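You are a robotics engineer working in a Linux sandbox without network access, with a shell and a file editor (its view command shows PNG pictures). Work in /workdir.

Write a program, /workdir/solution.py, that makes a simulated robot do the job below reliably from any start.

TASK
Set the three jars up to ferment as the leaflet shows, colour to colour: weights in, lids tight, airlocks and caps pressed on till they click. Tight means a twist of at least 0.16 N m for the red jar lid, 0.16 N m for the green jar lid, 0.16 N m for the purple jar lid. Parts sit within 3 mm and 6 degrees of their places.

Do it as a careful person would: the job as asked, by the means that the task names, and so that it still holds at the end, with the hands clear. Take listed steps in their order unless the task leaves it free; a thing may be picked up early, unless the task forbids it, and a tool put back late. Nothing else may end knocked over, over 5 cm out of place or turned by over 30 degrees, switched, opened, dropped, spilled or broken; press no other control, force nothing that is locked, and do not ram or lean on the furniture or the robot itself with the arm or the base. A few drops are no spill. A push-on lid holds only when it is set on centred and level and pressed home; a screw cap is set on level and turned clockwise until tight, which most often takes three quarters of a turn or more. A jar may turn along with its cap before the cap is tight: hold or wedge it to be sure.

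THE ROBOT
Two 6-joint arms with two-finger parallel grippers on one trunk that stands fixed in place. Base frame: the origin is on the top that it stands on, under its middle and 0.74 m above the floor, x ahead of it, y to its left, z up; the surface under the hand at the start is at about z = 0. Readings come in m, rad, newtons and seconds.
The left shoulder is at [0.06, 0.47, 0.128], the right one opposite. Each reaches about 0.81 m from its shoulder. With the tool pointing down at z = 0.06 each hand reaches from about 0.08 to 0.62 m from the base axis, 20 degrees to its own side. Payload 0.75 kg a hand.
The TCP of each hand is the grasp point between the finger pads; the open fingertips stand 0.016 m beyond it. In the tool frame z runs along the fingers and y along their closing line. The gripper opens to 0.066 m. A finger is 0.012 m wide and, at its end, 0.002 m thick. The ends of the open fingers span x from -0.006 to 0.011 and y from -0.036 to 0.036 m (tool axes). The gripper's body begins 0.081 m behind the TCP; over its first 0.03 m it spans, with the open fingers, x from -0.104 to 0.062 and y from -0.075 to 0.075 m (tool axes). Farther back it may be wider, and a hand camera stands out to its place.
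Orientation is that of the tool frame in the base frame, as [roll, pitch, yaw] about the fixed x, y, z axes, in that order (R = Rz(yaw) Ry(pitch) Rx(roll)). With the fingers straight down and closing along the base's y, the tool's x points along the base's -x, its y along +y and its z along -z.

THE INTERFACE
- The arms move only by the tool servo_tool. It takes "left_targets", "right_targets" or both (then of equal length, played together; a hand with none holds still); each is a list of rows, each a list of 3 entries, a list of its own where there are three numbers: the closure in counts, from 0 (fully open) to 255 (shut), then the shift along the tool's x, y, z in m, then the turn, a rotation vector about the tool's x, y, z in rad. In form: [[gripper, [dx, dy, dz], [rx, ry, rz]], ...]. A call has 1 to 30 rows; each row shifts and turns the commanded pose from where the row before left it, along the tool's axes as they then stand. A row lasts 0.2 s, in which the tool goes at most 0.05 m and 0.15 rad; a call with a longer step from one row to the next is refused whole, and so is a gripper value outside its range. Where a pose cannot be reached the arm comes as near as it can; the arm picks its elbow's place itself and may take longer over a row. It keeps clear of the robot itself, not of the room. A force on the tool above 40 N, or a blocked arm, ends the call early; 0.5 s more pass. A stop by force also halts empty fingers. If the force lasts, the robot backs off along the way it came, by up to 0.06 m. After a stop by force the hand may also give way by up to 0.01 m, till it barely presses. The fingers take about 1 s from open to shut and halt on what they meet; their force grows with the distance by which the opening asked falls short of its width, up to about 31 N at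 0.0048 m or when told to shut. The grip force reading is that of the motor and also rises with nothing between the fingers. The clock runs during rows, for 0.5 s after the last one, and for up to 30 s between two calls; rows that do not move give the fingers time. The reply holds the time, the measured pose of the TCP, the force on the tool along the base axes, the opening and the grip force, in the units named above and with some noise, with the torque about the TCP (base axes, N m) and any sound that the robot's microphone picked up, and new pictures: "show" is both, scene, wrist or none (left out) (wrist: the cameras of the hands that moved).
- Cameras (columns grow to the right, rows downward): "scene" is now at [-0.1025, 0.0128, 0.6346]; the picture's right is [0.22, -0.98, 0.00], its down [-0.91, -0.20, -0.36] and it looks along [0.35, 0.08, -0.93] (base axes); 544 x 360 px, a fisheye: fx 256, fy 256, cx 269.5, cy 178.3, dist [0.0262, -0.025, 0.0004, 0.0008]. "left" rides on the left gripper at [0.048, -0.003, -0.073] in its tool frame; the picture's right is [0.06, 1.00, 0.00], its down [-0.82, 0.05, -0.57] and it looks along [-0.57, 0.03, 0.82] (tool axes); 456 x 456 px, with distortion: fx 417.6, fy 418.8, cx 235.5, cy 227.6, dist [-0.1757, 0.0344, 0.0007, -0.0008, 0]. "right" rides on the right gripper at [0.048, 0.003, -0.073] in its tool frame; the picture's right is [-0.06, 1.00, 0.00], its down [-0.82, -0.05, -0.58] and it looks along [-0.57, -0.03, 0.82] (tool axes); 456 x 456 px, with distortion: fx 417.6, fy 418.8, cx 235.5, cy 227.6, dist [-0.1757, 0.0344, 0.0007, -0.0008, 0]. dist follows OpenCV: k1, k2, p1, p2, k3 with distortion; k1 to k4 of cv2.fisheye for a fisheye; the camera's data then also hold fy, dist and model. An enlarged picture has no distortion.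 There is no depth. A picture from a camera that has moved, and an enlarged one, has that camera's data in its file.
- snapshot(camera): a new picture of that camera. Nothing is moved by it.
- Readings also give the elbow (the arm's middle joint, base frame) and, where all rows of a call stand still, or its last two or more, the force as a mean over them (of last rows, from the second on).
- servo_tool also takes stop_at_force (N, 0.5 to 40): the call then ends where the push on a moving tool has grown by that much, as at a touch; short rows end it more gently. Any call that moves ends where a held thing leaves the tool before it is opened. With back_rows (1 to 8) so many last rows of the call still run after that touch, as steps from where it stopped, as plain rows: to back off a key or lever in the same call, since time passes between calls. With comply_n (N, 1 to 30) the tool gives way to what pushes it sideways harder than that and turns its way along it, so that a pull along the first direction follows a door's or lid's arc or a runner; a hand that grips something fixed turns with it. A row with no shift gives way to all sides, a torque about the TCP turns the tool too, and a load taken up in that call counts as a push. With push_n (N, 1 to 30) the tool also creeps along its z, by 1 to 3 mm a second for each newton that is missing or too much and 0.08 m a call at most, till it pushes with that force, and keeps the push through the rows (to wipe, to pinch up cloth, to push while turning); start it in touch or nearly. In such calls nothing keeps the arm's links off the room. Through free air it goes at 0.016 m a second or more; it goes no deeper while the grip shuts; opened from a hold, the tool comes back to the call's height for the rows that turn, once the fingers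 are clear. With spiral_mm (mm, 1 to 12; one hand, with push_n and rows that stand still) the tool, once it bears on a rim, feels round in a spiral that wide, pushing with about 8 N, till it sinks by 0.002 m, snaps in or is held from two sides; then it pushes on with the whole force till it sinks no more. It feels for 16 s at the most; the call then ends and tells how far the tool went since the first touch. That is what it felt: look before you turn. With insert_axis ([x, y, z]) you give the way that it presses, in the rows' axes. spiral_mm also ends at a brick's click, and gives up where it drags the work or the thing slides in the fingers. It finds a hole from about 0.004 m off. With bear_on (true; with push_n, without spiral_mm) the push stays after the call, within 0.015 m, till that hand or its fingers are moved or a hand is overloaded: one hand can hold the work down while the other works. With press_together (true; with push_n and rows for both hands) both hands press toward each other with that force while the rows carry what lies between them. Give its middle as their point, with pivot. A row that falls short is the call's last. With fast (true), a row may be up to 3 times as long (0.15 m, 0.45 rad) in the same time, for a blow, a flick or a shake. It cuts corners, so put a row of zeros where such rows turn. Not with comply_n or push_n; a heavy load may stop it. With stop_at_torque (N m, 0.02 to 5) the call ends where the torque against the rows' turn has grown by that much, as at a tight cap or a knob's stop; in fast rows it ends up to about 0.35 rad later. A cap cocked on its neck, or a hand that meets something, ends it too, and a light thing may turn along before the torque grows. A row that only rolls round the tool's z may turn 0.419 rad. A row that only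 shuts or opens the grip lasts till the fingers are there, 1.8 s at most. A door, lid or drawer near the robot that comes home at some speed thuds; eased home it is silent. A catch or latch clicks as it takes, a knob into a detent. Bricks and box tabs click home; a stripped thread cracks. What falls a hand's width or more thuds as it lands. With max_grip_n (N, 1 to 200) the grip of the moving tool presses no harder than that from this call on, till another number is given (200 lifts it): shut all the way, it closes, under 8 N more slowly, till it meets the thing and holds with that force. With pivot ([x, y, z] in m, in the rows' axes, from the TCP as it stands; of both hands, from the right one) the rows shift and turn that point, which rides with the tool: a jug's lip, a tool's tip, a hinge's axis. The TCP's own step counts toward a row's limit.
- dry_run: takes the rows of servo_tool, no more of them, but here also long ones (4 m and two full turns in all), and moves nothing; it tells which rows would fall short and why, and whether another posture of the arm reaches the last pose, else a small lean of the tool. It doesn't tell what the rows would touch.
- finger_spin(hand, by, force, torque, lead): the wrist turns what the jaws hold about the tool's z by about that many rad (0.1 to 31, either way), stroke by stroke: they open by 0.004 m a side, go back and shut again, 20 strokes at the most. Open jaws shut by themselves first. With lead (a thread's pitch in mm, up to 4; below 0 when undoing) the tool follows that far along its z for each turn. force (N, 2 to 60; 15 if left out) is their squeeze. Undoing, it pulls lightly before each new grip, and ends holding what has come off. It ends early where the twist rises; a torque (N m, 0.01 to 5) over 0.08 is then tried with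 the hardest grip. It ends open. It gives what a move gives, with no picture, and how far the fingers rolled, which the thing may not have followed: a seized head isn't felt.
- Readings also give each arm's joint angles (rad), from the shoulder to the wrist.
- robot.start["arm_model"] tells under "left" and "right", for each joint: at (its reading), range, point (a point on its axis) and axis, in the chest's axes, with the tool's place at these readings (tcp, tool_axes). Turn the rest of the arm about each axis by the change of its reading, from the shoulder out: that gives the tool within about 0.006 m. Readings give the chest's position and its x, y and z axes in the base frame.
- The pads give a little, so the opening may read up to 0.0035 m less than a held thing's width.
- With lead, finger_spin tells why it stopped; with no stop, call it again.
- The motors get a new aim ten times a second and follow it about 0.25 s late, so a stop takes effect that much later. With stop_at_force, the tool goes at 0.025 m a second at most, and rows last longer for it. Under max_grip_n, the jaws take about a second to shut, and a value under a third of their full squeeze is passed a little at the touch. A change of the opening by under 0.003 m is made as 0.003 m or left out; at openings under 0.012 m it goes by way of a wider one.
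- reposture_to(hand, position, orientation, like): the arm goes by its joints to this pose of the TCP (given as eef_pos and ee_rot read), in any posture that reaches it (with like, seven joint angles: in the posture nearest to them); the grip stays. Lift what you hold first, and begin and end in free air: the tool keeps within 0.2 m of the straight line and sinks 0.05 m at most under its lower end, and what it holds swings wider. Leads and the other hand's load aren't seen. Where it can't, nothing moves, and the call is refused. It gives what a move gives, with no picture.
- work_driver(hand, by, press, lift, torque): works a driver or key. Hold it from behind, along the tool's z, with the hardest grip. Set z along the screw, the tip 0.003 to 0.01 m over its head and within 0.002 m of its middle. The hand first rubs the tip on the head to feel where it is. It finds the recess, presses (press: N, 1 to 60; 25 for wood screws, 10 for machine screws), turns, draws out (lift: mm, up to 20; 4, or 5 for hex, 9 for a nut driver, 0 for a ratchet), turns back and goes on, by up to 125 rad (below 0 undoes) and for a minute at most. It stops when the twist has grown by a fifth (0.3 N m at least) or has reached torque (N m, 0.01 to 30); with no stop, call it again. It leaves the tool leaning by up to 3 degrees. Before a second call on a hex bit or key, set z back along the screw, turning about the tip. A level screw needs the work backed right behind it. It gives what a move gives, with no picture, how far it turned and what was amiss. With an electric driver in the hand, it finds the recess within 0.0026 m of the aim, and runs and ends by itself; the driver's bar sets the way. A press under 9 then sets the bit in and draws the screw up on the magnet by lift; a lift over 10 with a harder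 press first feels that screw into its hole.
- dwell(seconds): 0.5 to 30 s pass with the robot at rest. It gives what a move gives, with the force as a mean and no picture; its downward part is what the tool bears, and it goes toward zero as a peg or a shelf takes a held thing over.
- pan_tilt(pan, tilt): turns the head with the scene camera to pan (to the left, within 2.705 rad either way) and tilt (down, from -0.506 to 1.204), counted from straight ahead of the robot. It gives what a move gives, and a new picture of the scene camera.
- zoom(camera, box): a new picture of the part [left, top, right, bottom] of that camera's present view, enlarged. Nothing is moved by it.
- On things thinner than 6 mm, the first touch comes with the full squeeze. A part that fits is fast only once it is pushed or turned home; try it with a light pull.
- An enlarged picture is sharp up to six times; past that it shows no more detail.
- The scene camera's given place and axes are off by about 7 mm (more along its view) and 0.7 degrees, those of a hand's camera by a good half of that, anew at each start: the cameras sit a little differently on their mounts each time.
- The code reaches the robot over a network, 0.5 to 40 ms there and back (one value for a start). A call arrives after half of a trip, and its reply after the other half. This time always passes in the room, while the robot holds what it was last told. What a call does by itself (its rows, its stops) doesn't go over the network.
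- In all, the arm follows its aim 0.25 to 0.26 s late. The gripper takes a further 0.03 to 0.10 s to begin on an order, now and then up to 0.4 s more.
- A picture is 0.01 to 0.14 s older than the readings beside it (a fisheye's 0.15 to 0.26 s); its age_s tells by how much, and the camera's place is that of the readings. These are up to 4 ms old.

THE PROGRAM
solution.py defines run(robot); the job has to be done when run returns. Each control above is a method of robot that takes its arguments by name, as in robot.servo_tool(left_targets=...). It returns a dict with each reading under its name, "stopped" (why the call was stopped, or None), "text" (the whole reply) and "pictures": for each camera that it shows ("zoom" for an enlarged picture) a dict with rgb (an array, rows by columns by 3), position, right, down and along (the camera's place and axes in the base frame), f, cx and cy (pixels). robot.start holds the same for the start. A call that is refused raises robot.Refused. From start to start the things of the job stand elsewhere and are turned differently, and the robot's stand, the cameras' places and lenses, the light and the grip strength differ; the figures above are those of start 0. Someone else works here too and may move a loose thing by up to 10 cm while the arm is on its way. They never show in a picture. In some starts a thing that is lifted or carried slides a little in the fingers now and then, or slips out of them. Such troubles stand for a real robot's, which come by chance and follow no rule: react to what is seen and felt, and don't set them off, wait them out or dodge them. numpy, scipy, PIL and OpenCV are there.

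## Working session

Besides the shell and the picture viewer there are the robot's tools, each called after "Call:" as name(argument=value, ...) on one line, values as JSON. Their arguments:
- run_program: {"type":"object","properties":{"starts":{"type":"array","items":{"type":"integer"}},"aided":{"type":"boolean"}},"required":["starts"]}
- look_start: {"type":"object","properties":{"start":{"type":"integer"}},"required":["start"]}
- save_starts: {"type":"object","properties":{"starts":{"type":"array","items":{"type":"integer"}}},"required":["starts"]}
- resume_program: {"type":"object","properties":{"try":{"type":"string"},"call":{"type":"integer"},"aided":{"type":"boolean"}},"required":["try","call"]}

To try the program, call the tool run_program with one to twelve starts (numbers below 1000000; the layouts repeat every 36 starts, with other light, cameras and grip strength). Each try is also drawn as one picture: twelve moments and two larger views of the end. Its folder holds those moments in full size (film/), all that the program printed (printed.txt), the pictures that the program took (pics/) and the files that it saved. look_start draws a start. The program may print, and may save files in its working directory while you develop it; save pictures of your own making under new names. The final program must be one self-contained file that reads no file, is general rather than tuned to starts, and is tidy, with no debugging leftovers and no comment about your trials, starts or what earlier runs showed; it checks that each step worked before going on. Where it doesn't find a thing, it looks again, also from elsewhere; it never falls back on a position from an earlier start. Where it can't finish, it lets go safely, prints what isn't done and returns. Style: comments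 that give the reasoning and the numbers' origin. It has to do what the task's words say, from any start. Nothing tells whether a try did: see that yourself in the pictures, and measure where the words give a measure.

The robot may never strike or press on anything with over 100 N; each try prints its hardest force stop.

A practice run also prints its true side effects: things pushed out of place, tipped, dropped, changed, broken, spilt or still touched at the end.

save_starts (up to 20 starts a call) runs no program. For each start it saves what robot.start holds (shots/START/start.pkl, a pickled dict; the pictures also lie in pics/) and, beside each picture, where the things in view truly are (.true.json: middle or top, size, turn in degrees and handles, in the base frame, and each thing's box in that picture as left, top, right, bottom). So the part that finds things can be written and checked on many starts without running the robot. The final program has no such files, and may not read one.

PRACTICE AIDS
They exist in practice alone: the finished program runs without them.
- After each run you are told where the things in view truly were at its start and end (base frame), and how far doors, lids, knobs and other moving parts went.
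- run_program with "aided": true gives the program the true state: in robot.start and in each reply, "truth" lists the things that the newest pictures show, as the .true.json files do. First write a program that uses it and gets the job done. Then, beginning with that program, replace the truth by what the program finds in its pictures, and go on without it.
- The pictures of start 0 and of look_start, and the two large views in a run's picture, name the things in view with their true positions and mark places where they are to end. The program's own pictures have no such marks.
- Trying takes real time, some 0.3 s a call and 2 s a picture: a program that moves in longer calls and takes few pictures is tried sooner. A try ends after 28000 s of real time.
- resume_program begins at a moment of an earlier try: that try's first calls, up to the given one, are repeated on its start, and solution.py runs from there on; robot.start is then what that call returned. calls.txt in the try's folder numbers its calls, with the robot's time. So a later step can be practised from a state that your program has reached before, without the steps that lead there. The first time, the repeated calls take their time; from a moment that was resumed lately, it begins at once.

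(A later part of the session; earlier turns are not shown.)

View /workdir/tmp/g.png

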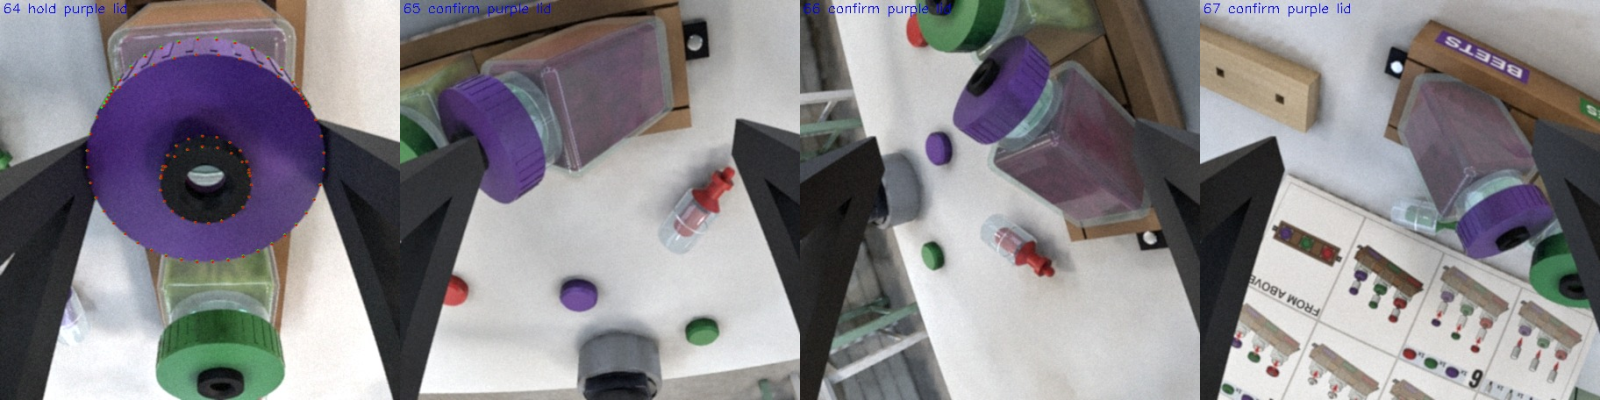

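```bash
cd /workdir; ls; wc -l src/*; cat src/d_arm.py
```

```text
build.sh
old
pics
runs
shots
solution.py
src
start0
tmp
   182 src/a_geometry.py
   121 src/b_view.py
   134 src/c_shapes.py
   229 src/d_arm.py
   137 src/e_world.py
   286 src/f_find.py
   228 src/g_route.py
   202 src/h_plan.py
   248 src/i_hands.py
   245 src/j_fit.py
   225 src/k_job.py
  2237 total


# ---------------------------------------------------------------- the arms

FULL_OPENING = 0.066
# Spread of the errors of an arm's readings: offsets of the joints, their sag
# per N m, the place of the arm's foot and of the tool, and then the place and
# turn of the camera on its mount.
ARM_SPREAD = np.r_[np.array([1.2, 0.8, 0.8, 3.5, 2, 1.6]) * DEG, np.array([0.06, 0.18, 0.25, 0.35]) * DEG,
                   np.array([16, 10, 4, 1.2, 1.2, 1.4]) * MM]
MOUNT_SPREAD = np.r_[np.array([3, 3, 4.5]) * MM, np.full(3, 0.35 * DEG)]
# A joint stops short of its command by its friction (rad), which grows with its
# load, and it sags under that load (both in rad per N m).
FRICTION = np.array([3.3, 10, 3.5, 2.5, 5, 3.2]) * 1e-3
LOAD_FRICTION = np.array([0, 1.6, 1.5, 4, 2, 0]) * 1e-3
SAG = np.array([0, 3.2, 1.7, 11, 6, 0]) * 1e-3
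# How far a joint gives way to a push on the tool, in rad per N m.
GIVE = np.array([23, 3.8, 4.4, 13, 27, 60]) * 1e-3
# Plans keep to the joints' ranges; the moves themselves may use this much of the margin.
SLACK = 0.07


def counts(opening):
    return int(np.clip(round(255 * (1 - opening / FULL_OPENING)), 0, 255))


class Arm:
    """One arm. Joint angles are those of the readings; poses are true ones."""

    def __init__(self, robot, side):
        self.robot, self.side = robot, side
        self.error, self.mount = np.zeros(len(ARM_SPREAD)), np.zeros(6)
        self.learnt_lag = np.zeros((2, 6))
        self.grip, self.load = 0, 0.0
        self.held, self.hold, self.in_hand, self.sounds = None, None, None, ''
        self.note(robot.start)
        self.lose_command()

    def note(self, reply):
        self.reply, self.q, self.opening = reply, read_joints(reply, self.side), reply[self.side + '_width']
        self.torque = reply[self.side + '_wrist_torque'][2]
        self.sounds += ''.join(line for line in reply['text'].splitlines() if line.startswith('heard'))
        return reply

    def call(self, control, **arguments):
        try:
            return self.note(getattr(self.robot, control)(**arguments))
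        except self.robot.Refused as refusal:
            raise Trouble(f'{control} was refused: {refusal}') from refusal

    def offsets(self, q):
        return self.error[:6] + np.r_[0, self.error[6:10], 0] * weight_torque(self.side, q, self.load)

    def pose(self, q=None):
        q = self.q if q is None else q
        return shift(*self.error[10:13]) @ forward(self.side, q + self.offsets(q)) @ shift(*self.error[13:])

    def reach(self, poses, slack=0.0):
        """Joint angles for each pose; nan where they would leave their ranges by more than slack."""
        q = backward(self.side, shift(*-self.error[10:13]) @ poses @ shift(*-self.error[13:]))
        q = q - self.offsets(q)
        return np.where(((q >= JOINT_LOW - slack) & (q <= JOINT_HIGH + slack)).all(-1, keepdims=True), q, np.nan)

    def joints_for(self, pose, slack=SLACK):
        q = self.reach(pose, slack)
        if np.isnan(q).any():
            raise Trouble(f'the {self.side} arm cannot reach that far')
        return q

    def lag(self, q, way):
        """Command less reading at which joints that move this way (-1, 0, 1) stop."""
        learnt = self.learnt_lag[0] * (1 - way) / 2 + self.learnt_lag[1] * (1 + way) / 2
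        torque = weight_torque(self.side, q, self.load)
        return (FRICTION + LOAD_FRICTION * np.abs(torque)) * way - SAG * torque + learnt

    def send(self, commands, **options):
        """Plays joint commands as rows of servo_tool."""
        rows, at = [], forward(self.side, self.command)
        for q in commands:
            goal = forward(self.side, q)
            step = difference(goal, at)
            parts = int(max(np.linalg.norm(step[:3]) / 0.048, np.linalg.norm(step[3:]) / 0.145)) + 1
            for pose in [nudged(at, step * k / parts) for k in range(1, parts + 1)]:
                row, at = inverse(at) @ pose, pose
                rows.append([self.grip, row[:3, 3].tolist(), rotvec(row).tolist()])
        self.command = commands[-1]
        for batch in np.array_split(np.arange(len(rows)), (len(rows) + 29) // 30):
            self.call('servo_tool', **{self.side + '_targets': [rows[i] for i in batch]}, **options)
            if self.reply['stopped'] or 'push_n' in options:
                self.lose_command()
            if self.reply['stopped']:
                raise Stopped(f'the {self.side} arm was stopped: {self.reply["stopped"]}')

    def lose_command(self):
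        """A stop, or a call that feels its own way, leaves the command near where the arm stands."""
        self.command, self.anchored = self.q + self.lag(self.q, np.zeros(6)), False

    def follow(self, path, pace=0.025, spin=0.12, learn=True, bias=None, **options):
        """Goes through a list of joint angles, at most pace m and spin rad a row and
        easing in and out, with each joint's command ahead of it by that joint's lag.
        With bias, the lag is taken to be that way throughout."""
        self.anchor()
        path = np.array([self.q, *path])
        poses = forward(self.side, path)
        steps = np.array([difference(b, a) for a, b in zip(poses, poses[1:])])
        cost = np.max([np.linalg.norm(steps[:, :3], axis=1) / pace, np.linalg.norm(steps[:, 3:], axis=1) / spin,
                       np.abs(np.diff(path, axis=0)).max(1) / 0.16], 0)
        along = np.r_[0, np.cumsum(cost + 1e-6)]
        ease = min(0.3, along[-1] / 3)
        marks = np.r_[0, np.linspace(ease, along[-1] - ease, int(along[-1] - 2 * ease) + 2), along[-1]]
        if np.abs(path[-1] - path[0]).max() < 0.015 and along[-1] < 1:
            marks = along[[0, -1]]
        points = np.array([np.interp(marks, along, joint) for joint in path.T]).T
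        way, rest, commands = np.zeros(6), points[0], []
        for q in points[1:]:
            moves = np.abs(q - rest) > 0.0007
            way, rest = np.where(moves, np.sign(q - rest), way), np.where(moves, q, rest)
            commands.append(q + self.lag(q, way if bias is None else bias))
        self.send(commands, **options)
        if learn and bias is None:
            self.learn_lag(path[-1], way)

    def learn_lag(self, goal, way):
        """A joint that ended off its goal shows by how much its lag was misjudged. One
        that is far off was held back, and the robot may have dropped the rest of the command."""
        if np.abs(goal - self.q).max() > 0.045:
            self.lose_command()
        elif self.anchored:
            miss = np.clip(goal - self.q, -0.012, 0.012) * np.abs(way)
            self.learnt_lag = np.clip(self.learnt_lag + 0.7 * miss * np.array([way < 0, way > 0]), -0.02, 0.02)

    def line(self, goal, start=None):
        """Joint angles along the straight line to a pose, or None if it leaves the reach."""
        start = self.pose() if start is None else start
        step = difference(goal, start)
        parts = int(max(np.linalg.norm(step[:3]) / 0.012, np.linalg.norm(step[3:]) / 0.1)) + 1
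        path = self.reach(np.array([nudged(start, step * k / parts) for k in range(1, parts + 1)]), SLACK)
        return None if np.isnan(path).any() or np.abs(np.diff(path, axis=0)).max(initial=0) > 1 else path

    def glide(self, goal, pace=0.01, **options):
        path = self.line(goal)
        if path is None:
            raise Trouble(f'the {self.side} arm cannot reach that far')
        self.follow(path, pace, **options)

    def settle(self, goal, across=0.6 * MM, height=1.2 * MM):
        """Repeats a small move until the readings say that the tool is there. A joint
        that has to turn back may jump, so a wider miss is taken each time."""
        for wider in (1, 1, 1.3, 1.7, 2.2, 3):
            miss = difference(goal, self.pose()) / wider
            if np.hypot(*miss[:2]) < across and abs(miss[2]) < height and np.linalg.norm(miss[3:]) < 0.6 * DEG:
                break
            self.glide(goal)

    def downward(self, q, lever):
        """The joints' torques for a push of 1 N straight down, at a point that far
        from the tool's, and the way in which each of them is then urged."""
        torque = jacobian(self.side, q).T @ np.r_[-EZ, np.cross(EZ, lever)]
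        return torque, np.clip(torque / 0.05, -1, 1)

    def bear_down(self, tool, point, force):
        """Stays at a pose and pushes straight down at a point. Each joint is told to go
        on by what it gives under that push, so the soft arm neither leans nor drifts."""
        q = self.joints_for(tool)
        torque, way = self.downward(q, point - tool[:3, 3])
        command = q + self.lag(q, way) + GIVE * torque * force
        self.send([(self.command + command) / 2, command, command])

    def ease(self):
        self.send(list(np.linspace(self.command, self.q + self.lag(self.q, np.zeros(6)), 4)[1:]))

    def anchor(self):
        """Rows are relative, so a command that is not known exactly is set anew by a small
        absolute move. Where the robot refuses that, the guess serves until the next move."""
        if not self.anchored:
            q = self.q + self.lag(self.q, np.zeros(6))
            pose = forward(self.side, q)
            with contextlib.suppress(Trouble):
                self.call('reposture_to', hand=self.side, position=pose[:3, 3].tolist(),
                          orientation=Rotation.from_matrix(pose[:3, :3]).as_euler('xyz').tolist())
                self.command, self.anchored = q, True

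    def set_grip(self, opening, **options):
        self.grip = counts(opening)
        self.send([self.command], **options)

    def view(self):
        """The hand camera's picture, with its true pose and the fingers masked out.
        It comes after a row at rest, since a picture is older than its readings."""
        self.send([self.command], show='wrist')
        reply = self.reply
        view = View(reply['pictures'][self.side])
        view.q, view.opening = read_joints(reply, self.side), reply[self.side + '_width']
        view.given_mount = inverse(read_pose(reply, self.side)) @ view.pose
        self.locate(view)
        return view

    def locate(self, view):
        view.pose = view.mount = nudged(view.given_mount, self.mount)
        view.hidden = finger_mask(view)
        view.pose = self.pose(view.q) @ view.mount


# The outline of a finger as the hand's camera sees it (tool axes, mm, y counted
# from the pad): the tip's edge, the outer edge and the inner edge.
FINGER_OUTLINE = np.array([[(8, 0, 16), (-1.8, 0, 16)], [(8.26, 1, 16), (15.15, 17.7, -20)],
                           [(-1.8, 0, 16), (-20.2, 5.06, -35)]]) * MM


def finger_edges(opening):
    rows = []
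    for (a, b), (low, high, count), normal in zip(FINGER_OUTLINE, ((0.2, 0.8, 6), (0.06, 1, 14), (0.05, 1, 16)),
                                                  ((0, -1, 0), (0.5, 0.5, 1), (0, -1, 0))):
        points = a + (b - a) * np.linspace(low, high, count)[:, None] + EY * opening / 2
        rows.append(edge_rows(points, unit(b - a), normal, True))
    rows = np.vstack(rows)
    return np.vstack([rows, rows * ([1, -1, 1] * 3 + [1])])


def finger_mask(view):
    """The pixels that the fingers cover; the view's pose is in the tool's frame."""
    mask = np.zeros(view.size[::-1], np.uint8)
    outer, inner = (a + (b - a) * np.linspace(0, 1.25, 12)[:, None] for a, b in FINGER_OUTLINE[1:])
    for sign in (1, -1):
        pixels = view.project((np.vstack([outer[::-1], inner]) + EY * view.opening / 2) * [1, sign, 1])
        far = view.centre[0] + 900 * sign
        pixels = np.vstack([pixels, (pixels[-1, 0], 900), (far, 900), (far, pixels[0, 1])])
        cv2.fillPoly(mask, [np.round(pixels).astype(np.int32)], 1)
    return cv2.dilate(mask, np.ones((7, 7))).astype(np.float32)
```

```bash
cd /workdir; cat src/i_hands.py
```

```text
# ------------------------------------------------------ picking and placing

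# An airlock lies flat, across a cap, or with one end up on something: pitch in
# degrees and height of its middle in mm.
AIRLOCK_LEANS = ((0, 16), (0, 30), (-15, 25), (19, 19))
# Scores that lie between those of a seat with its part and of an empty one.
SEATED = {JAR: 0.3, WEIGHT: 0.55, LID: 0.62, AIRLOCK: 0.33, CAP: 0.42}


def fitness(views, part, pose):
    return np.mean([contrast(view, part, pose, np.zeros((1, 3)), view.hidden)[0] for view in views])


def see_on_table(world, views, part):
    """The part's pose by the hand's camera: near where it should be, or else as
    far off as someone may have moved it. None if it does not show."""
    view, kind = views[-1], part.kind
    hidden = view.hidden.copy()
    for other in world.parts:
        if other is not part and other.pose is not None and other.kind is kind is WEIGHT:
            blank(view, hidden, other)
    spread = resting(kind, 3 * MM)
    known = [part.pose]
    if kind is AIRLOCK:
        spread[2:5] = 6 * MM, 6 * DEG, 6 * DEG
        known += [] if world.block.pose is None else [in_block(view, part, world, hidden)[0]]
    for radius in (0.025, 0.13):
        starts = [search(view, part, world, hidden, apply(part.pose, kind.spot), radius, lean)[0]
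                  for lean in AIRLOCK_LEANS[:4 if kind is AIRLOCK else 1]]
        fits = [refine(views, part, start, spread, world) for start in starts + known if start is not None]
        pose, score = highest((pose, min(fitness(views, part, pose), 0.25 + share)) for pose, share in fits)
        if score > 0.55:
            return pose
    return None


def see_on_seat(world, view, part):
    """The pose of a part that should be in its seat. None if it does not show."""
    spread = np.array([2 * MM, 2 * MM, 1.5 * MM, 1.5 * DEG, 1.5 * DEG, 1 * DEG])
    if part.kind is WEIGHT:
        # Glass seen through glass has no colour of its own, only edges.
        steps = np.pad(grid(*[np.arange(-5, 5.1, 0.5) * MM] * 2), ((0, 0), (0, 4)))
        start = frame(steps[support(view, WEIGHT, part.pose, steps, 2).argmax(), :3]) @ part.pose
        pose = refine([view], part, start, spread, reaches=FINE)[0]
        score = support(view, WEIGHT, pose, np.zeros((1, 6)), 1)[0]
    else:
        starts = [shift(x * MM, y * MM) @ part.pose for x, y in ((0, 0), (3, 0), (-3, 0), (0, 3), (0, -3))]
        pose, share = highest(refine([view], part, start, spread, world) for start in starts)
        score = (share + fitness([view], part, pose)) / 2
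    return pose if score > SEATED[part.kind] else None


def grounded(kind, pose):
    """A part that is seen a little above or below the table lies on it: the rest is the arm's error."""
    gap = apply(pose, kind.skin)[:, 2].min()
    return shift(z=-gap) @ pose if gap < 6 * MM else pose


def forget(part):
    """Takes a part off the map. The place that it had on the table is kept in mind."""
    if part.pose is not None and part.middle[2] < 0.06:
        part.home = part.pose
    part.pose = None


def sight(world, views, part):
    """Updates the place of a part, and of what lies close round it, from the hand's
    pictures. Returns its pose as seen, the one by which this arm will meet it."""
    if on_seat(world, part, part.pose):
        seen = see_on_seat(world, views[-1], part)
    else:
        seen = see_on_table(world, views, part)
    if seen is None:
        forget(part)
        raise Lost(f'the {part} is not where it was')
    part.pose = grounded(part.kind, seen)
    for other in [world.block, *world.parts]:
        if (other is not part and other.pose is not None and other.kind is not AIRLOCK and abs(other.pose[2, 3]) < 3 * MM
                and np.linalg.norm(other.middle - part.middle) < other.kind.extent + 0.07):
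            pose, share = refine(views, other, other.pose, resting(other.kind, 2 * MM), world, (6, 4, *COARSE))
            if share > 0.6:
                other.pose = grounded(other.kind, pose)
    return seen


def looks(world, part, hold, tool):
    """The postures from which a part is looked at before it is gripped. An airlock may lean,
    and its height shows only from two sides. Seen end-on, its clear body hides its stem, so
    for the looks the hand swings about it as far as it takes to see it from the side."""
    arm, back = hold.arm, look_offset(part.kind, hold.in_hand)
    if part.kind is not AIRLOCK:
        return [arm.joints_for(tool @ back)]
    middle, swings = shift(*apply(hold.in_hand, AIRLOCK.middle)), np.arange(-60, 61, 10) * DEG
    asides = np.array([shift(0, y, -abs(y) / 2) for y in (0.035, -0.035, 0)])
    tools = (tool @ middle @ turn_y(swings) @ inverse(middle) @ back)[:, None] @ asides
    joints, eyes = arm.reach(tools), (tools @ CAMERA)[..., :3, 3]
    good = np.abs(joints - arm.joints_for(tool)).max(-1) < 1.5
    good[good] = ((world.clearance(arm, joints[good], FULL_OPENING) > 0.008)
                  & in_sight(world, eyes[good], np.tile(apply(part.pose, AIRLOCK.spot), (good.sum(), 1)), [part]))
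    end_on = np.abs(unit(eyes[:, 2] - part.middle) @ part.pose[:3, 2])
    best = np.argmin(4 * np.maximum(end_on - 0.45, 0) + 0.3 * np.abs(swings) + 9 * ~good[:, 2] + ~good[:, :2].any(1))
    return [*joints[best, :2][good[best, :2]][:1], joints[best, 2] if good[best, 2] else arm.joints_for(tool @ back)]


def approach(world, part, hold):
    """Brings the open hand in front of the part, looking until the part is where the
    last look was aimed. Returns the tool's pose for the grip."""
    arm, back = hold.arm, look_offset(part.kind, hold.in_hand)
    tool = stance(world, part, part.pose, hold, False)
    for _ in range(3):
        seen = sight(world, [look_from(world, arm, q) for q in looks(world, part, hold, tool)], part)
        before, tool = tool, stance(world, part, part.pose, hold, False, arm.joints_for(tool))
        miss = difference(tool @ back, before @ back)
        if np.linalg.norm(miss[:3]) < 0.02 and np.linalg.norm(miss[3:]) < 22 * DEG:
            if part.kind is AIRLOCK:
                travel(world, arm, arm.joints_for(tool @ back))
            return seen @ inverse(part.pose) @ tool
    raise Trouble(f'the {part} seems to be somewhere else at each look')


def holding(arm):
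    return arm.held is not None and abs(arm.opening - arm.hold.width) < 5 * MM


def find_in_hand(view, part, before, doubt):
    """The fingers leave a part free only to slide and to swing in their plane. The less
    the doubt, the more it takes to believe that it has. The view is in the tool's frame."""
    kind, pad = part.kind, shift(3 * MM, 0, 8 * MM)
    sight = unit((apply(before, kind.middle) - view.eye) * [1, 0, 1])
    aside, along = grid(np.arange(-13, 13.1, 0.65), np.arange(-10, 10.1, 2)).T * MM
    steps = np.pad(np.outer(aside, np.cross(EY, sight)) + np.outer(along, sight), ((0, 0), (0, 3)))
    swung = pad @ turn_y(np.arange(-30, 31, 2) * DEG) @ inverse(pad)

    def doubted(slide, swing):
        return 0.018 / doubt * np.log1p(np.hypot(slide / (2 * MM), swing / (4 * DEG)))
    scores = np.array([support(view, kind, swing @ before, steps, 2.5)
                       - doubted(np.hypot(aside, along), abs(rotvec(swing)[1])) for swing in swung])
    starts = [before]
    for _ in range(6):
        i, k = np.unravel_index(scores.argmax(), scores.shape)
        starts.append(frame(steps[k, :3]) @ swung[i] @ before)
        scores[max(i - 1, 0):i + 2, np.linalg.norm(steps - steps[k], axis=1) < 2.2 * MM] = -1
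    spread = np.array([1 * MM, 0.4 * MM, 1.2 * MM, 0.5 * DEG, 1.5 * DEG, 0.7 * DEG])
    fits = [refine([view], part, start, spread, reaches=FINE)[0] for start in starts]
    moves = [np.linalg.norm(difference(pose @ inverse(before) @ pad, pad).reshape(2, 3), axis=1) for pose in fits]
    return highest((pose, support(view, kind, pose, np.zeros((1, 6)), 1)[0] - doubted(*move)) for pose, move in zip(fits, moves))


def check_hold(arm, doubt=1.0):
    """Makes sure that the part is still held, and sees how. Returns the picture."""
    view = arm.view()
    if not holding(arm):
        raise Lost(f'the {arm.held} is not in the fingers')
    outside, view.pose = view.pose, view.mount
    arm.in_hand, view.pose = find_in_hand(view, arm.held, arm.in_hand, doubt)[0], outside
    return view


def grasp(world, part, hold):
    """Closes the fingers on the part where it lies. Returns the tool's pose."""
    part.tried.append(hold)
    arm, tool = hold.arm, approach(world, part, hold)
    arm.grip, arm.sounds = counts(hold.opening), ''
    short = tool @ shift(z=-GRIPS[part.kind].back)
    arm.glide(short)
    arm.settle(short, 1 * MM, 2 * MM)
    arm.glide(tool, 0.006)
    arm.settle(tool, 1 * MM, 1.2 * MM)
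    reached = inverse(arm.pose()) @ tool @ hold.in_hand
    if np.linalg.norm((reached - hold.in_hand)[:3, 3]) > 6 * MM:
        raise Trouble(f'a finger met something on the way to the {part}')
    arm.set_grip(0)
    # The fingers centre the part and square it.
    arm.held, arm.hold, arm.in_hand = part, hold, frame(reached[:3, 3] * [1, 0, 1], hold.in_hand[:3, :3])
    forget(part)
    if not holding(arm):
        let_go(arm, None)
        raise Lost(f'the fingers missed the {part}')
    return tool


def pick(world, part, hold):
    arm, tool = hold.arm, grasp(world, part, hold)
    arm.load, part.fast, part.turned = GRIPS[part.kind].mass, False, 0.0
    arm.glide(shift(z=LIFT) @ tool, 0.006)
    check_hold(arm)


def withdraw(arm, distance):
    """Draws back along the fingers, as far as the arm can."""
    start = arm.pose()
    for back in np.array([1, 0.8, 0.6, 0.3]) * distance:
        path = arm.line(start @ shift(z=-back))
        if path is not None:
            return arm.follow(path, 0.008)


def let_go(arm, pose, opening=None):
    part = arm.held
    arm.set_grip(opening or arm.hold.opening)
    part.pose, arm.held, arm.load = pose, None, 0.0
    withdraw(arm, 1.2 * GRIPS[part.kind].back)


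def steered(arm):
    """The part's pose in the tool's frame by which the hand is steered. A lid that has
    swung in the fingers swings back as it is set down, so the hand does not follow that."""
    if arm.held.kind is not LID:
        return arm.in_hand
    return frame(apply(arm.in_hand, LID.middle), arm.hold.in_hand[:3, :3]) @ shift(*-LID.middle)


def hover(world, arm, goal, rise):
    """Carries the part to that far over its goal. Returns the part's pose at the goal, turned
    as it is held. If the part has swung on the way, the hand is set anew."""
    part = arm.held
    for _ in range(3):
        before = steered(arm)
        tool = stance(world, part, goal, arm.hold._replace(in_hand=before), True)
        travel(world, arm, arm.joints_for(shift(z=rise) @ tool), pace=0.018 if part.kind is JAR else 0.025)
        check_hold(arm, 0.7)
        if np.linalg.norm(rotvec(inverse(before) @ steered(arm))) < 5 * DEG:
            break
    return tool @ before


def height_over(arm, goal):
    return (arm.pose() @ steered(arm))[2, 3] - goal[2, 3]


def hold_at(arm, goal, height):
    arm.settle(shift(z=height) @ goal @ inverse(steered(arm)))


def lower(arm, goal, height, pace=0.003):
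    """Moves the held part to that height over its goal, if nothing is in the way. Returns the height reached."""
    arm.glide(shift(z=height) @ goal @ inverse(steered(arm)), pace, learn=False)
    return height_over(arm, goal)


def put_down(world, arm, pose):
    goal = hover(world, arm, pose, 0.018)
    hold_at(arm, goal, 0.010)
    if lower(arm, goal, -2 * MM) > 6 * MM:
        raise Trouble(f'something lies where the {arm.held} was to be put down')
    let_go(arm, goal)
```

```bash
cd /workdir; cat src/j_fit.py src/k_job.py
```

```text
# ------------------------------------------------------------------ fitting

# Heights in mm over a part's seat: where it comes to rest under a light push, and
# where it would land on the rim instead.
RESTS = {JAR: (0, 28), WEIGHT: (0, 26), LID: (5.5, 13), AIRLOCK: (2, 9), CAP: (2, 9.5)}
# Where else to try when it lands on the rim. The seats take a miss of about 2 mm.
PROBES = np.vstack([(0, 0, 0), 2 * MM * CIRCLE[::7], 4 * MM * CIRCLE[2::4]])


def line_up(world, arm, goal, height):
    """Holds the part over its goal. High up and with the hand leaning, the arm's
    error grows to millimetres, so there the goal is taken from the lid as the
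    same picture shows it."""
    part = arm.held
    lid = world.part(LID, part.colour)
    seen, spread = lid.pose, np.array([4 * MM, 4 * MM, 1.5 * MM, 0.2 * DEG, 0.2 * DEG, 0.01 * DEG])
    for _ in range(3):
        hold_at(arm, goal, height)
        view = check_hold(arm, 0.5)
        if part.kind in (AIRLOCK, CAP):
            blank(view, view.hidden, Thing(part.kind, pose=arm.pose() @ arm.in_hand))
            starts = [shift(x * MM, y * MM) @ seen for x, y in ((0, 0), (4, 0), (-4, 0), (0, 4), (0, -4))]
            pose, share = highest(refine([view], lid, start, spread, world) for start in starts)
            if share > 0.4:
                goal, seen = frame(pose[:3, 3] - seen[:3, 3]) @ goal, frame(pose[:3, 3], seen[:3, :3])
        miss = difference(shift(z=height) @ goal, arm.pose() @ steered(arm))
        if np.hypot(*miss[:2]) < 3 * MM and np.linalg.norm(miss[3:]) < 3 * DEG:
            break
    return goal


def goes_in(arm, goal):
    """Lowers the part in steps, so that the push stays light if it lands on the rim."""
    part = arm.held
    rest, rim = np.array(RESTS[part.kind]) * MM
    for height in np.linspace(rim, rest - 3 * MM, int((rim - rest) / (8 * MM)) + 2)[1:]:
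        if part.kind is WEIGHT and height < 0:
            hold_at(arm, goal, 7 * MM)
        reached = lower(arm, goal, height)
        if not holding(arm):
            raise Lost(f'the {part} slipped out over its place')
        if reached > height + 4.5 * MM:
            break
    if part.kind is LID:
        # With one side caught on the rim, it sinks half the way and leans by 8 degrees.
        check_hold(arm)
        if angle_between((arm.pose() @ arm.in_hand)[:3, 2], EZ) > 4.5 * DEG:
            return False
    return reached < rest + min((rim - rest) * 0.6, 8 * MM)


def enter(world, arm):
    """Brings the held part into the mouth of its seat. Returns the pose that it is to have there."""
    part = arm.held
    above = (RESTS[part.kind][1] + 4) * MM
    aim = line_up(world, arm, hover(world, arm, seat(world, part), GRIPS[part.kind].rise), above + 2 * MM)
    probes, likely = list(PROBES), np.zeros(3)
    for _ in range(13):
        probe = probes.pop(np.linalg.norm(probes - likely, axis=1).argmin())
        goal, before = frame(probe) @ aim, arm.in_hand
        hold_at(arm, goal, above)
        if goes_in(arm, goal):
            return goal
        lower(arm, goal, above)
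        check_hold(arm, 0.5)
        # What goes over a neck is tipped up on the side that landed on the rim: it has to go that way.
        lean = arm.pose()[:3, :3] @ (arm.in_hand - before)[:3, 2] * [1, 1, 0]
        if part.kind in (LID, CAP) and np.linalg.norm(lean) > 3 * DEG:
            likely = probe - 2 * MM * unit(lean)
    raise Trouble(f'the {part} does not go into its place')


def press_on(arm, goal):
    """Presses harder and harder until the click. The robot stops itself at a reading of 40 N.
    A cap may slide its own height up the fingers before it wedges between them."""
    slide = (15 if arm.held.kind is CAP else 8) * MM
    with contextlib.suppress(Stopped):
        for force in range(3, 37, 3):
            height = height_over(arm, goal)
            if 'snap' in arm.sounds or height < -slide or not holding(arm):
                break
            arm.bear_down(shift(z=height) @ goal @ inverse(arm.in_hand), goal[:3, 3], force)
        arm.ease()
    if 'snap' not in arm.sounds:
        raise Trouble(f'the {arm.held} did not click')


# A lid goes down its thread by this much a radian, and by this much in all.
THREAD_LEAD, THREAD_DEPTH = 3.8 * MM / (2 * np.pi), 6.5 * MM
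# The reading at which a lid is tight: the 0.16 N m asked for, and as much again for the wrist's friction.
TIGHT = 0.32


def heading(arm, axis):
    """How far the held lid is turned about its axis."""
    turned = inverse(axis) @ arm.pose() @ arm.in_hand
    return np.arctan2(turned[1, 0], turned[0, 0])


def stroke(arm, axis, way):
    """Joint angles for turning the hand about its lid's axis (way 1: clockwise, down the thread)
    as far as the arm easily goes. The axis' origin is that of the lid when it is home."""
    angles = way * np.arange(0, 360, 6) * DEG
    tools = axis @ turn_z(heading(arm, axis) - angles) @ inverse(arm.in_hand)
    tools[:, 2, 3] += np.clip(THREAD_DEPTH - THREAD_LEAD * (arm.held.turned + np.maximum(angles, 0)), 0, THREAD_DEPTH)
    path = arm.reach(tools[1:], SLACK)
    easy = (np.abs(np.diff([arm.q, *path], axis=0)).max(1) < 0.3) & (way * path[:, 5] < JOINT_HIGH[5] - 0.1)
    return path[:np.argmin(np.r_[easy, False])]


def twist(arm, axis, path):
    """Turns the held lid, bearing lightly on it. Returns whether it met resistance. The stop goes
    by the torque's growth within a call, so a twist is one call, and a rise at its very end counts too."""
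    lid, before = arm.held, heading(arm, axis)
    way = np.sign(path[-1, 5] - arm.q[5])
    try:
        arm.follow(path[:14], 0.01, 0.06, bias=np.r_[0.7 * arm.downward(arm.q, np.zeros(3))[1][:5], way], stop_at_torque=0.2)
        return arm.torque > 0.2
    except Stopped:
        arm.anchor()
        return True
    finally:
        lid.turned += way * ((0.1 + way * (before - heading(arm, axis))) % (2 * np.pi) - 0.1)


def proves_tight(arm, axis):
    """Leans on the lid in small steps. One that is not tight just follows."""
    tool = inverse(axis) @ arm.pose(arm.command)
    for angle in np.arange(1, 13) * 0.014:
        q = arm.joints_for(axis @ turn_z(-angle) @ tool, 2 * SLACK)
        arm.send([q, q, q])
        if arm.torque > TIGHT:
            return True
    return False


def grip_anew(arm, axis):
    """Opens the fingers, turns them back round the lid and closes them again."""
    path = stroke(arm, axis, -1)
    if len(path) < 6:
        raise Trouble(f'the hand has no room to turn the {arm.held}')
    arm.set_grip(FULL_OPENING)
    arm.follow(path, bias=np.zeros(6))
    arm.settle(arm.pose(path[-1]), 1 * MM, 1 * MM)
    arm.set_grip(0)


def screw_on(arm, goal):
    """Turns the lid stroke by stroke, with a new grip in between, until it is tight."""
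    lid, arm.in_hand = arm.held, steered(arm)
    # The hand errs on the low side, where the lid's skirt gives it room.
    axis = goal @ shift(z=height_over(arm, goal) - max(THREAD_DEPTH - THREAD_LEAD * lid.turned, 0) - 1.5 * MM)
    for _ in range(36):
        path = stroke(arm, axis, 1)
        if len(path) < 3:
            grip_anew(arm, axis)
        else:
            tight = twist(arm, axis, path) and holding(arm) and proves_tight(arm, axis)
            arm.ease()
            if tight and lid.turned > np.pi:
                return
            if tight:
                # It binds too soon, so it sits askew: turned back, it drops level.
                for _ in range(int(lid.turned / (84 * DEG) + 1.5)):
                    back = stroke(arm, axis, -1)
                    if len(back):
                        twist(arm, axis, back)
                lid.turned = 0.0
        if not holding(arm):
            raise Lost(f'the fingers slipped off the {lid}')
        if lid.turned > 7 * np.pi:
            lid.turned = 0.0
            break
    raise Trouble(f'the {lid} does not catch its thread')


def is_home(world, view, part):
    """A single view tells the height less well than the place."""
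    seen = see_on_seat(world, view, part)
    if seen is None:
        return False
    miss = apply(seen, part.kind.middle) - part.middle
    return np.hypot(*miss[:2]) < 6 * MM and abs(miss[2]) < 8 * MM and angle_between(seen[:3, 2], EZ) < 6 * DEG


def confirm(world, arm, part, tool):
    """Looks at a part that the hand has just left in its seat; in doubt, from two more sides."""
    path = arm.line(tool @ look_offset(part.kind, arm.in_hand))
    if path is not None and world.clearance(arm, path, FULL_OPENING, skip=[part]).min() > 3 * MM:
        arm.grip = 0
        arm.follow(path, 0.01)
    if is_home(world, arm.view(), part):
        return
    joints, sights = viewpoints(world, arm, [part.middle], (25 if part.kind is WEIGHT else 50) * DEG, stack(world, part))
    if not any(is_home(world, look_from(world, arm, q), part) for q in joints[unlike(sights, 2)]):
        forget(part)
        raise Lost(f'the {part} does not show in its place')


def put_on(world, arm, goal):
    """Makes fast the held part, which has entered its seat, and leaves it there."""
    part = arm.held
    if part.kind is LID:
        screw_on(arm, goal)
    elif part.kind in (AIRLOCK, CAP):
        press_on(arm, goal)
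    else:
        arm.ease()
    tool = arm.pose()
    # In a jar's neck there is little room to open the fingers.
    let_go(arm, seat(world, part), 19 * MM if part.kind is WEIGHT else None)
    part.fast = True
    confirm(world, arm, part, tool)
    part.done = True


def lay_down(world, arm, pose):
    """For a part that has swung too far to be stood down: it is let go as low as can be."""
    tool = stance(world, arm.held, pose, arm.hold, True)
    tool[2, 3] -= min(apply(tool, carried_points(arm))[:, 2].min(), 0)
    travel(world, arm, arm.joints_for(shift(z=LIFT) @ tool))
    arm.glide(tool, 0.004)
    arm.held.home = pose
    let_go(arm, None)


def free_hand(world, arm, attempt):
    """After a trouble. A lid that is on its thread stays there; anything else that is
    still held goes to a free place on the table, at each attempt to another."""
    part = arm.held
    if part is None:
        if arm.pose()[2, 3] < OVER_JARS + 0.08:
            withdraw(arm, 0.04)
    elif part.turned:
        let_go(arm, seat(world, part) @ shift(z=max(THREAD_DEPTH - THREAD_LEAD * part.turned, 0)))
    elif arm.opening < 4 * MM or attempt == 4:
        let_go(arm, None)
    else:
        arm.hold = arm.hold._replace(width=arm.opening)
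        hold, down = (arm.hold._replace(in_hand=steered(arm)), put_down) if attempt < 2 else (arm.hold, lay_down)
        places = itertools.islice(free_places(world, part, part.home[:3, 3], [[hold]]), 2 * attempt, 2 * attempt + 8)
        down(world, arm, min((pose for poses in places for pose in poses),
                             key=lambda pose: round(min(cheapest(passing(world, part, pose, [hold], True)) - hold.cost, 99))))


# ----------------------------------------------------------------- the job

# The cost of a plan in which a finger has no room to spare.
AWKWARD = 9


class Job:
    def __init__(self, robot):
        self.robot, self.world, self.head = robot, World(), None
        self.arms = [Arm(robot, side) for side in SHOULDER]

    def use(self, arm=None):
        """Only one arm is ever over the table."""
        for other in self.arms:
            if other is not arm:
                park(self.world, other)

    def loose(self):
        return [part for part in self.world.parts if not part.done]

    def is_due(self, part):
        return all(self.world.part(kind, part.colour).done for kind in KINDS[:KINDS.index(part.kind)])

    def look_over(self, view=None):
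        """Finds the loose parts anew with the head, since someone may have moved them."""
        world = self.world
        self.use()
        about = [part for part in self.loose() if not on_seat(world, part, part.pose)]
        weights = [part for part in about if part.kind is WEIGHT]
        before = [part.pose for part in weights if part.pose is not None]
        found = survey(view or self.head.map(), world, [world.block, *about])
        # The weights are alike: each jar gets the one that lies most to its side.
        poses = [part.pose for part in weights if part in found]
        poses += [old for old in before if all(np.linalg.norm((old - new)[:3, 3]) > 0.03 for new in poses)]
        poses = sorted(poses[:len(weights)], key=lambda pose: pose[1, 3])
        for part, pose in itertools.zip_longest(weights[::-1], poses):
            part.pose = pose

    def look_at(self, point, slant, count, skip=()):
        """Pictures of a point by the nearer hand that can take them, the last from straight above."""
        for arm in sorted(self.arms, key=lambda arm: np.linalg.norm(SHOULDER[arm.side] - point)):
            joints, sights = viewpoints(self.world, arm, [point], slant, skip)
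            if len(joints):
                self.use(arm)
                return [look_from(self.world, arm, q) for q in joints[[*unlike(sights, count - 1), sights[:, 2].argmin()]]]
        return []

    def inspect(self, part):
        """The head tells places to a few millimetres; in a tight spot that is not enough to plan with."""
        views = self.look_at(part.middle, 30 * DEG, 2, [part])
        if views:
            sight(self.world, views, part)

    def scan(self, part, count):
        """Seeks a part with the hands' cameras: first where a bit of it may have shown, near its
        last place and where the head cannot see, though hardly behind the leaflet."""
        world = self.world
        spots = grid(*[np.arange(low + 0.02, high, 0.02) for low, high in world.table.T], [0.005])
        spots = spots[world.distance(spots) > 0.005]
        chance = 0.05 + ~in_sight(world, self.head.wide.eye, spots, [world.leaflet, *world.feet.values()])
        for pose, weight, spread in ((part.glimpse, 4, 0.04), (part.home, 1, 0.1)):
            if pose is not None:
                chance += weight * np.exp(-np.linalg.norm(spots - apply(pose, part.kind.middle), axis=1) / spread)
        near = np.linalg.norm(spots[:, None] - spots, axis=2) < 0.07
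        for _ in range(count):
            if part.pose is None and chance.any():
                target = ((near @ chance) * (chance > 0)).argmax()
                chance[near[target]] = 0
                for view in self.look_at(spots[target], 40 * DEG, 1):
                    chance[view.shows(view.project(spots)) & in_sight(world, view.eye, spots)] *= 0.05
                    survey(view, world, [part])

    def seek(self, part):
        """A part that is missing may have fallen into its place, or lie where the head does not see it."""
        world = self.world
        if part.home is not None:
            part.pose, there = seat(world, part), False
            try:
                there = any(is_home(world, view, part) for view in self.look_at(part.middle, 30 * DEG, 2, stack(world, part)))
            finally:
                part.pose = part.pose if there else None
        self.scan(part, 30)
        if part.pose is None and part.fast:
            part.pose = seat(world, part)
        if part.pose is None:
            raise Lost(f'the {part} is nowhere to be seen')

    def first_map(self):
        for pan, tilt in ((0, 1.1), (0.15, 1.2), (-0.15, 1.0)):
            self.head = Head(self.robot, pan, tilt)
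            view = self.head.map()
            if self.head.find_rack(view, self.world):
                return view
        raise Trouble('the rack was not found')

    def prepare(self):
        world = self.world
        self.use()
        view = self.first_map()
        find_table(view, world)
        world.leaflet.pose = find_leaflet(view)
        self.look_over(view)
        for arm in self.arms:
            self.use(arm)
            calibrate(world, arm)

    def get_to_know(self, part):
        if part.pose is None:
            self.scan(part, 15)
        if part.pose is not None and part.kind is AIRLOCK and gap_round(self.world, part) < 0.025:
            self.inspect(part)

    def move(self, part, hold, pose):
        self.use(hold.arm)
        pick(self.world, part, hold)
        put_down(self.world, hold.arm, pose)
        part.tried, part.detours = [], part.detours + 1

    def effort(self, world, part):
        return cheapest(passing(world, part, part.pose, all_holds(self.arms, part, False), False))

    def make_room(self, part):
        """A part that the filled rack would bar the way to is moved while it can still be taken."""
        if part.pose is not None and not self.is_due(part):
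            if self.effort(later(self.world, part), part) > min(self.effort(self.world, part) + 0.7, AWKWARD):
                self.bring_near(part)

    def clear_round(self, part):
        """Moves away the loose part that is most in the way; if no single one frees the way, the nearest."""
        world, choices, effort = self.world, [], self.effort(self.world, part)
        for other in self.loose():
            if other is not part and other.pose is not None and not on_seat(world, other, other.pose):
                distance = np.linalg.norm(other.middle - part.middle)
                if distance < 0.12 + other.kind.extent:
                    pose, other.pose = other.pose, None
                    choices.append((min(self.effort(world, part), 2 * AWKWARD) + distance, other))
                    other.pose = pose
        for without, other in sorted(choices, key=lambda choice: choice[0]):
            if without < effort - 1:
                _, hold, pose = plan(world, self.arms, other, must_move=True)
                if hold:
                    return self.move(other, hold, pose)

    def bring_near(self, part):
        """Returns a hold by which the part can be fitted in one go, if need be after moving it."""
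        remedies = [self.inspect, self.clear_round]
        for _ in range(6):
            cost, hold, pose = plan(self.world, self.arms, part)
            if cost > AWKWARD and remedies:
                remedies.pop(0)(part)
            elif pose is not None:
                self.move(part, hold, pose)
            elif hold:
                return hold
        raise Trouble(f'there is no way to take the {part}')

    def fit(self, part):
        world = self.world
        if part.pose is None:
            self.seek(part)
        if not on_seat(world, part, part.pose):
            hold = self.bring_near(part)
            self.use(hold.arm)
            pick(world, part, hold)
            put_on(world, hold.arm, enter(world, hold.arm))
        elif part.fast or part.kind in (JAR, WEIGHT):
            part.done = True
        else:
            # It was left loose on its seat, and is taken up there.
            ways = passing(world, part, part.pose, all_holds(self.arms, part, True), False)
            if not ways:
                raise Trouble(f'there is no way to take the {part}')
            arm, goal = ways[0].arm, seat(world, part)
            self.use(arm)
            grasp(world, part, ways[0])
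            put_on(world, arm, goal @ turn_z(heading(arm, goal)))

    def recover(self):
        for arm in self.arms:
            for attempt in range(5):
                try:
                    free_hand(self.world, arm, attempt)
                    break
                except FAULTS as trouble:
                    print(trouble)

    def persist(self, step, part, attempts, look_first=False):
        """After each trouble the hands are freed and the table is looked over before the step is tried again."""
        for attempt in range(attempts):
            try:
                if attempt or look_first:
                    self.look_over()
                return step(part)
            except FAULTS as trouble:
                print(f'{part}: {trouble}')
                self.recover()

    def work(self):
        self.prepare()
        for part in self.loose():
            self.persist(self.get_to_know, part, 2)
        for kind in KINDS:
            for part in self.loose():
                self.persist(self.make_room, part, 3)
            for part in sorted(self.loose(), key=lambda part: part.turn):
                if part.kind is kind and self.is_due(part):
                    self.persist(self.fit, part, 7, look_first=True)
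                    if kind is JAR and part.pose is None:
                        raise Trouble(f'the {part} is missing, and the arms might knock it over')


def run(robot):
    job = Job(robot)
    try:
        job.work()
    except FAULTS as trouble:
        print(trouble)
        job.recover()
    try:
        job.use()
    except FAULTS as trouble:
        print(trouble)
    print('Not done: ' + ', '.join(map(str, job.loose())) if job.loose() else 'All three jars are set up.')
```

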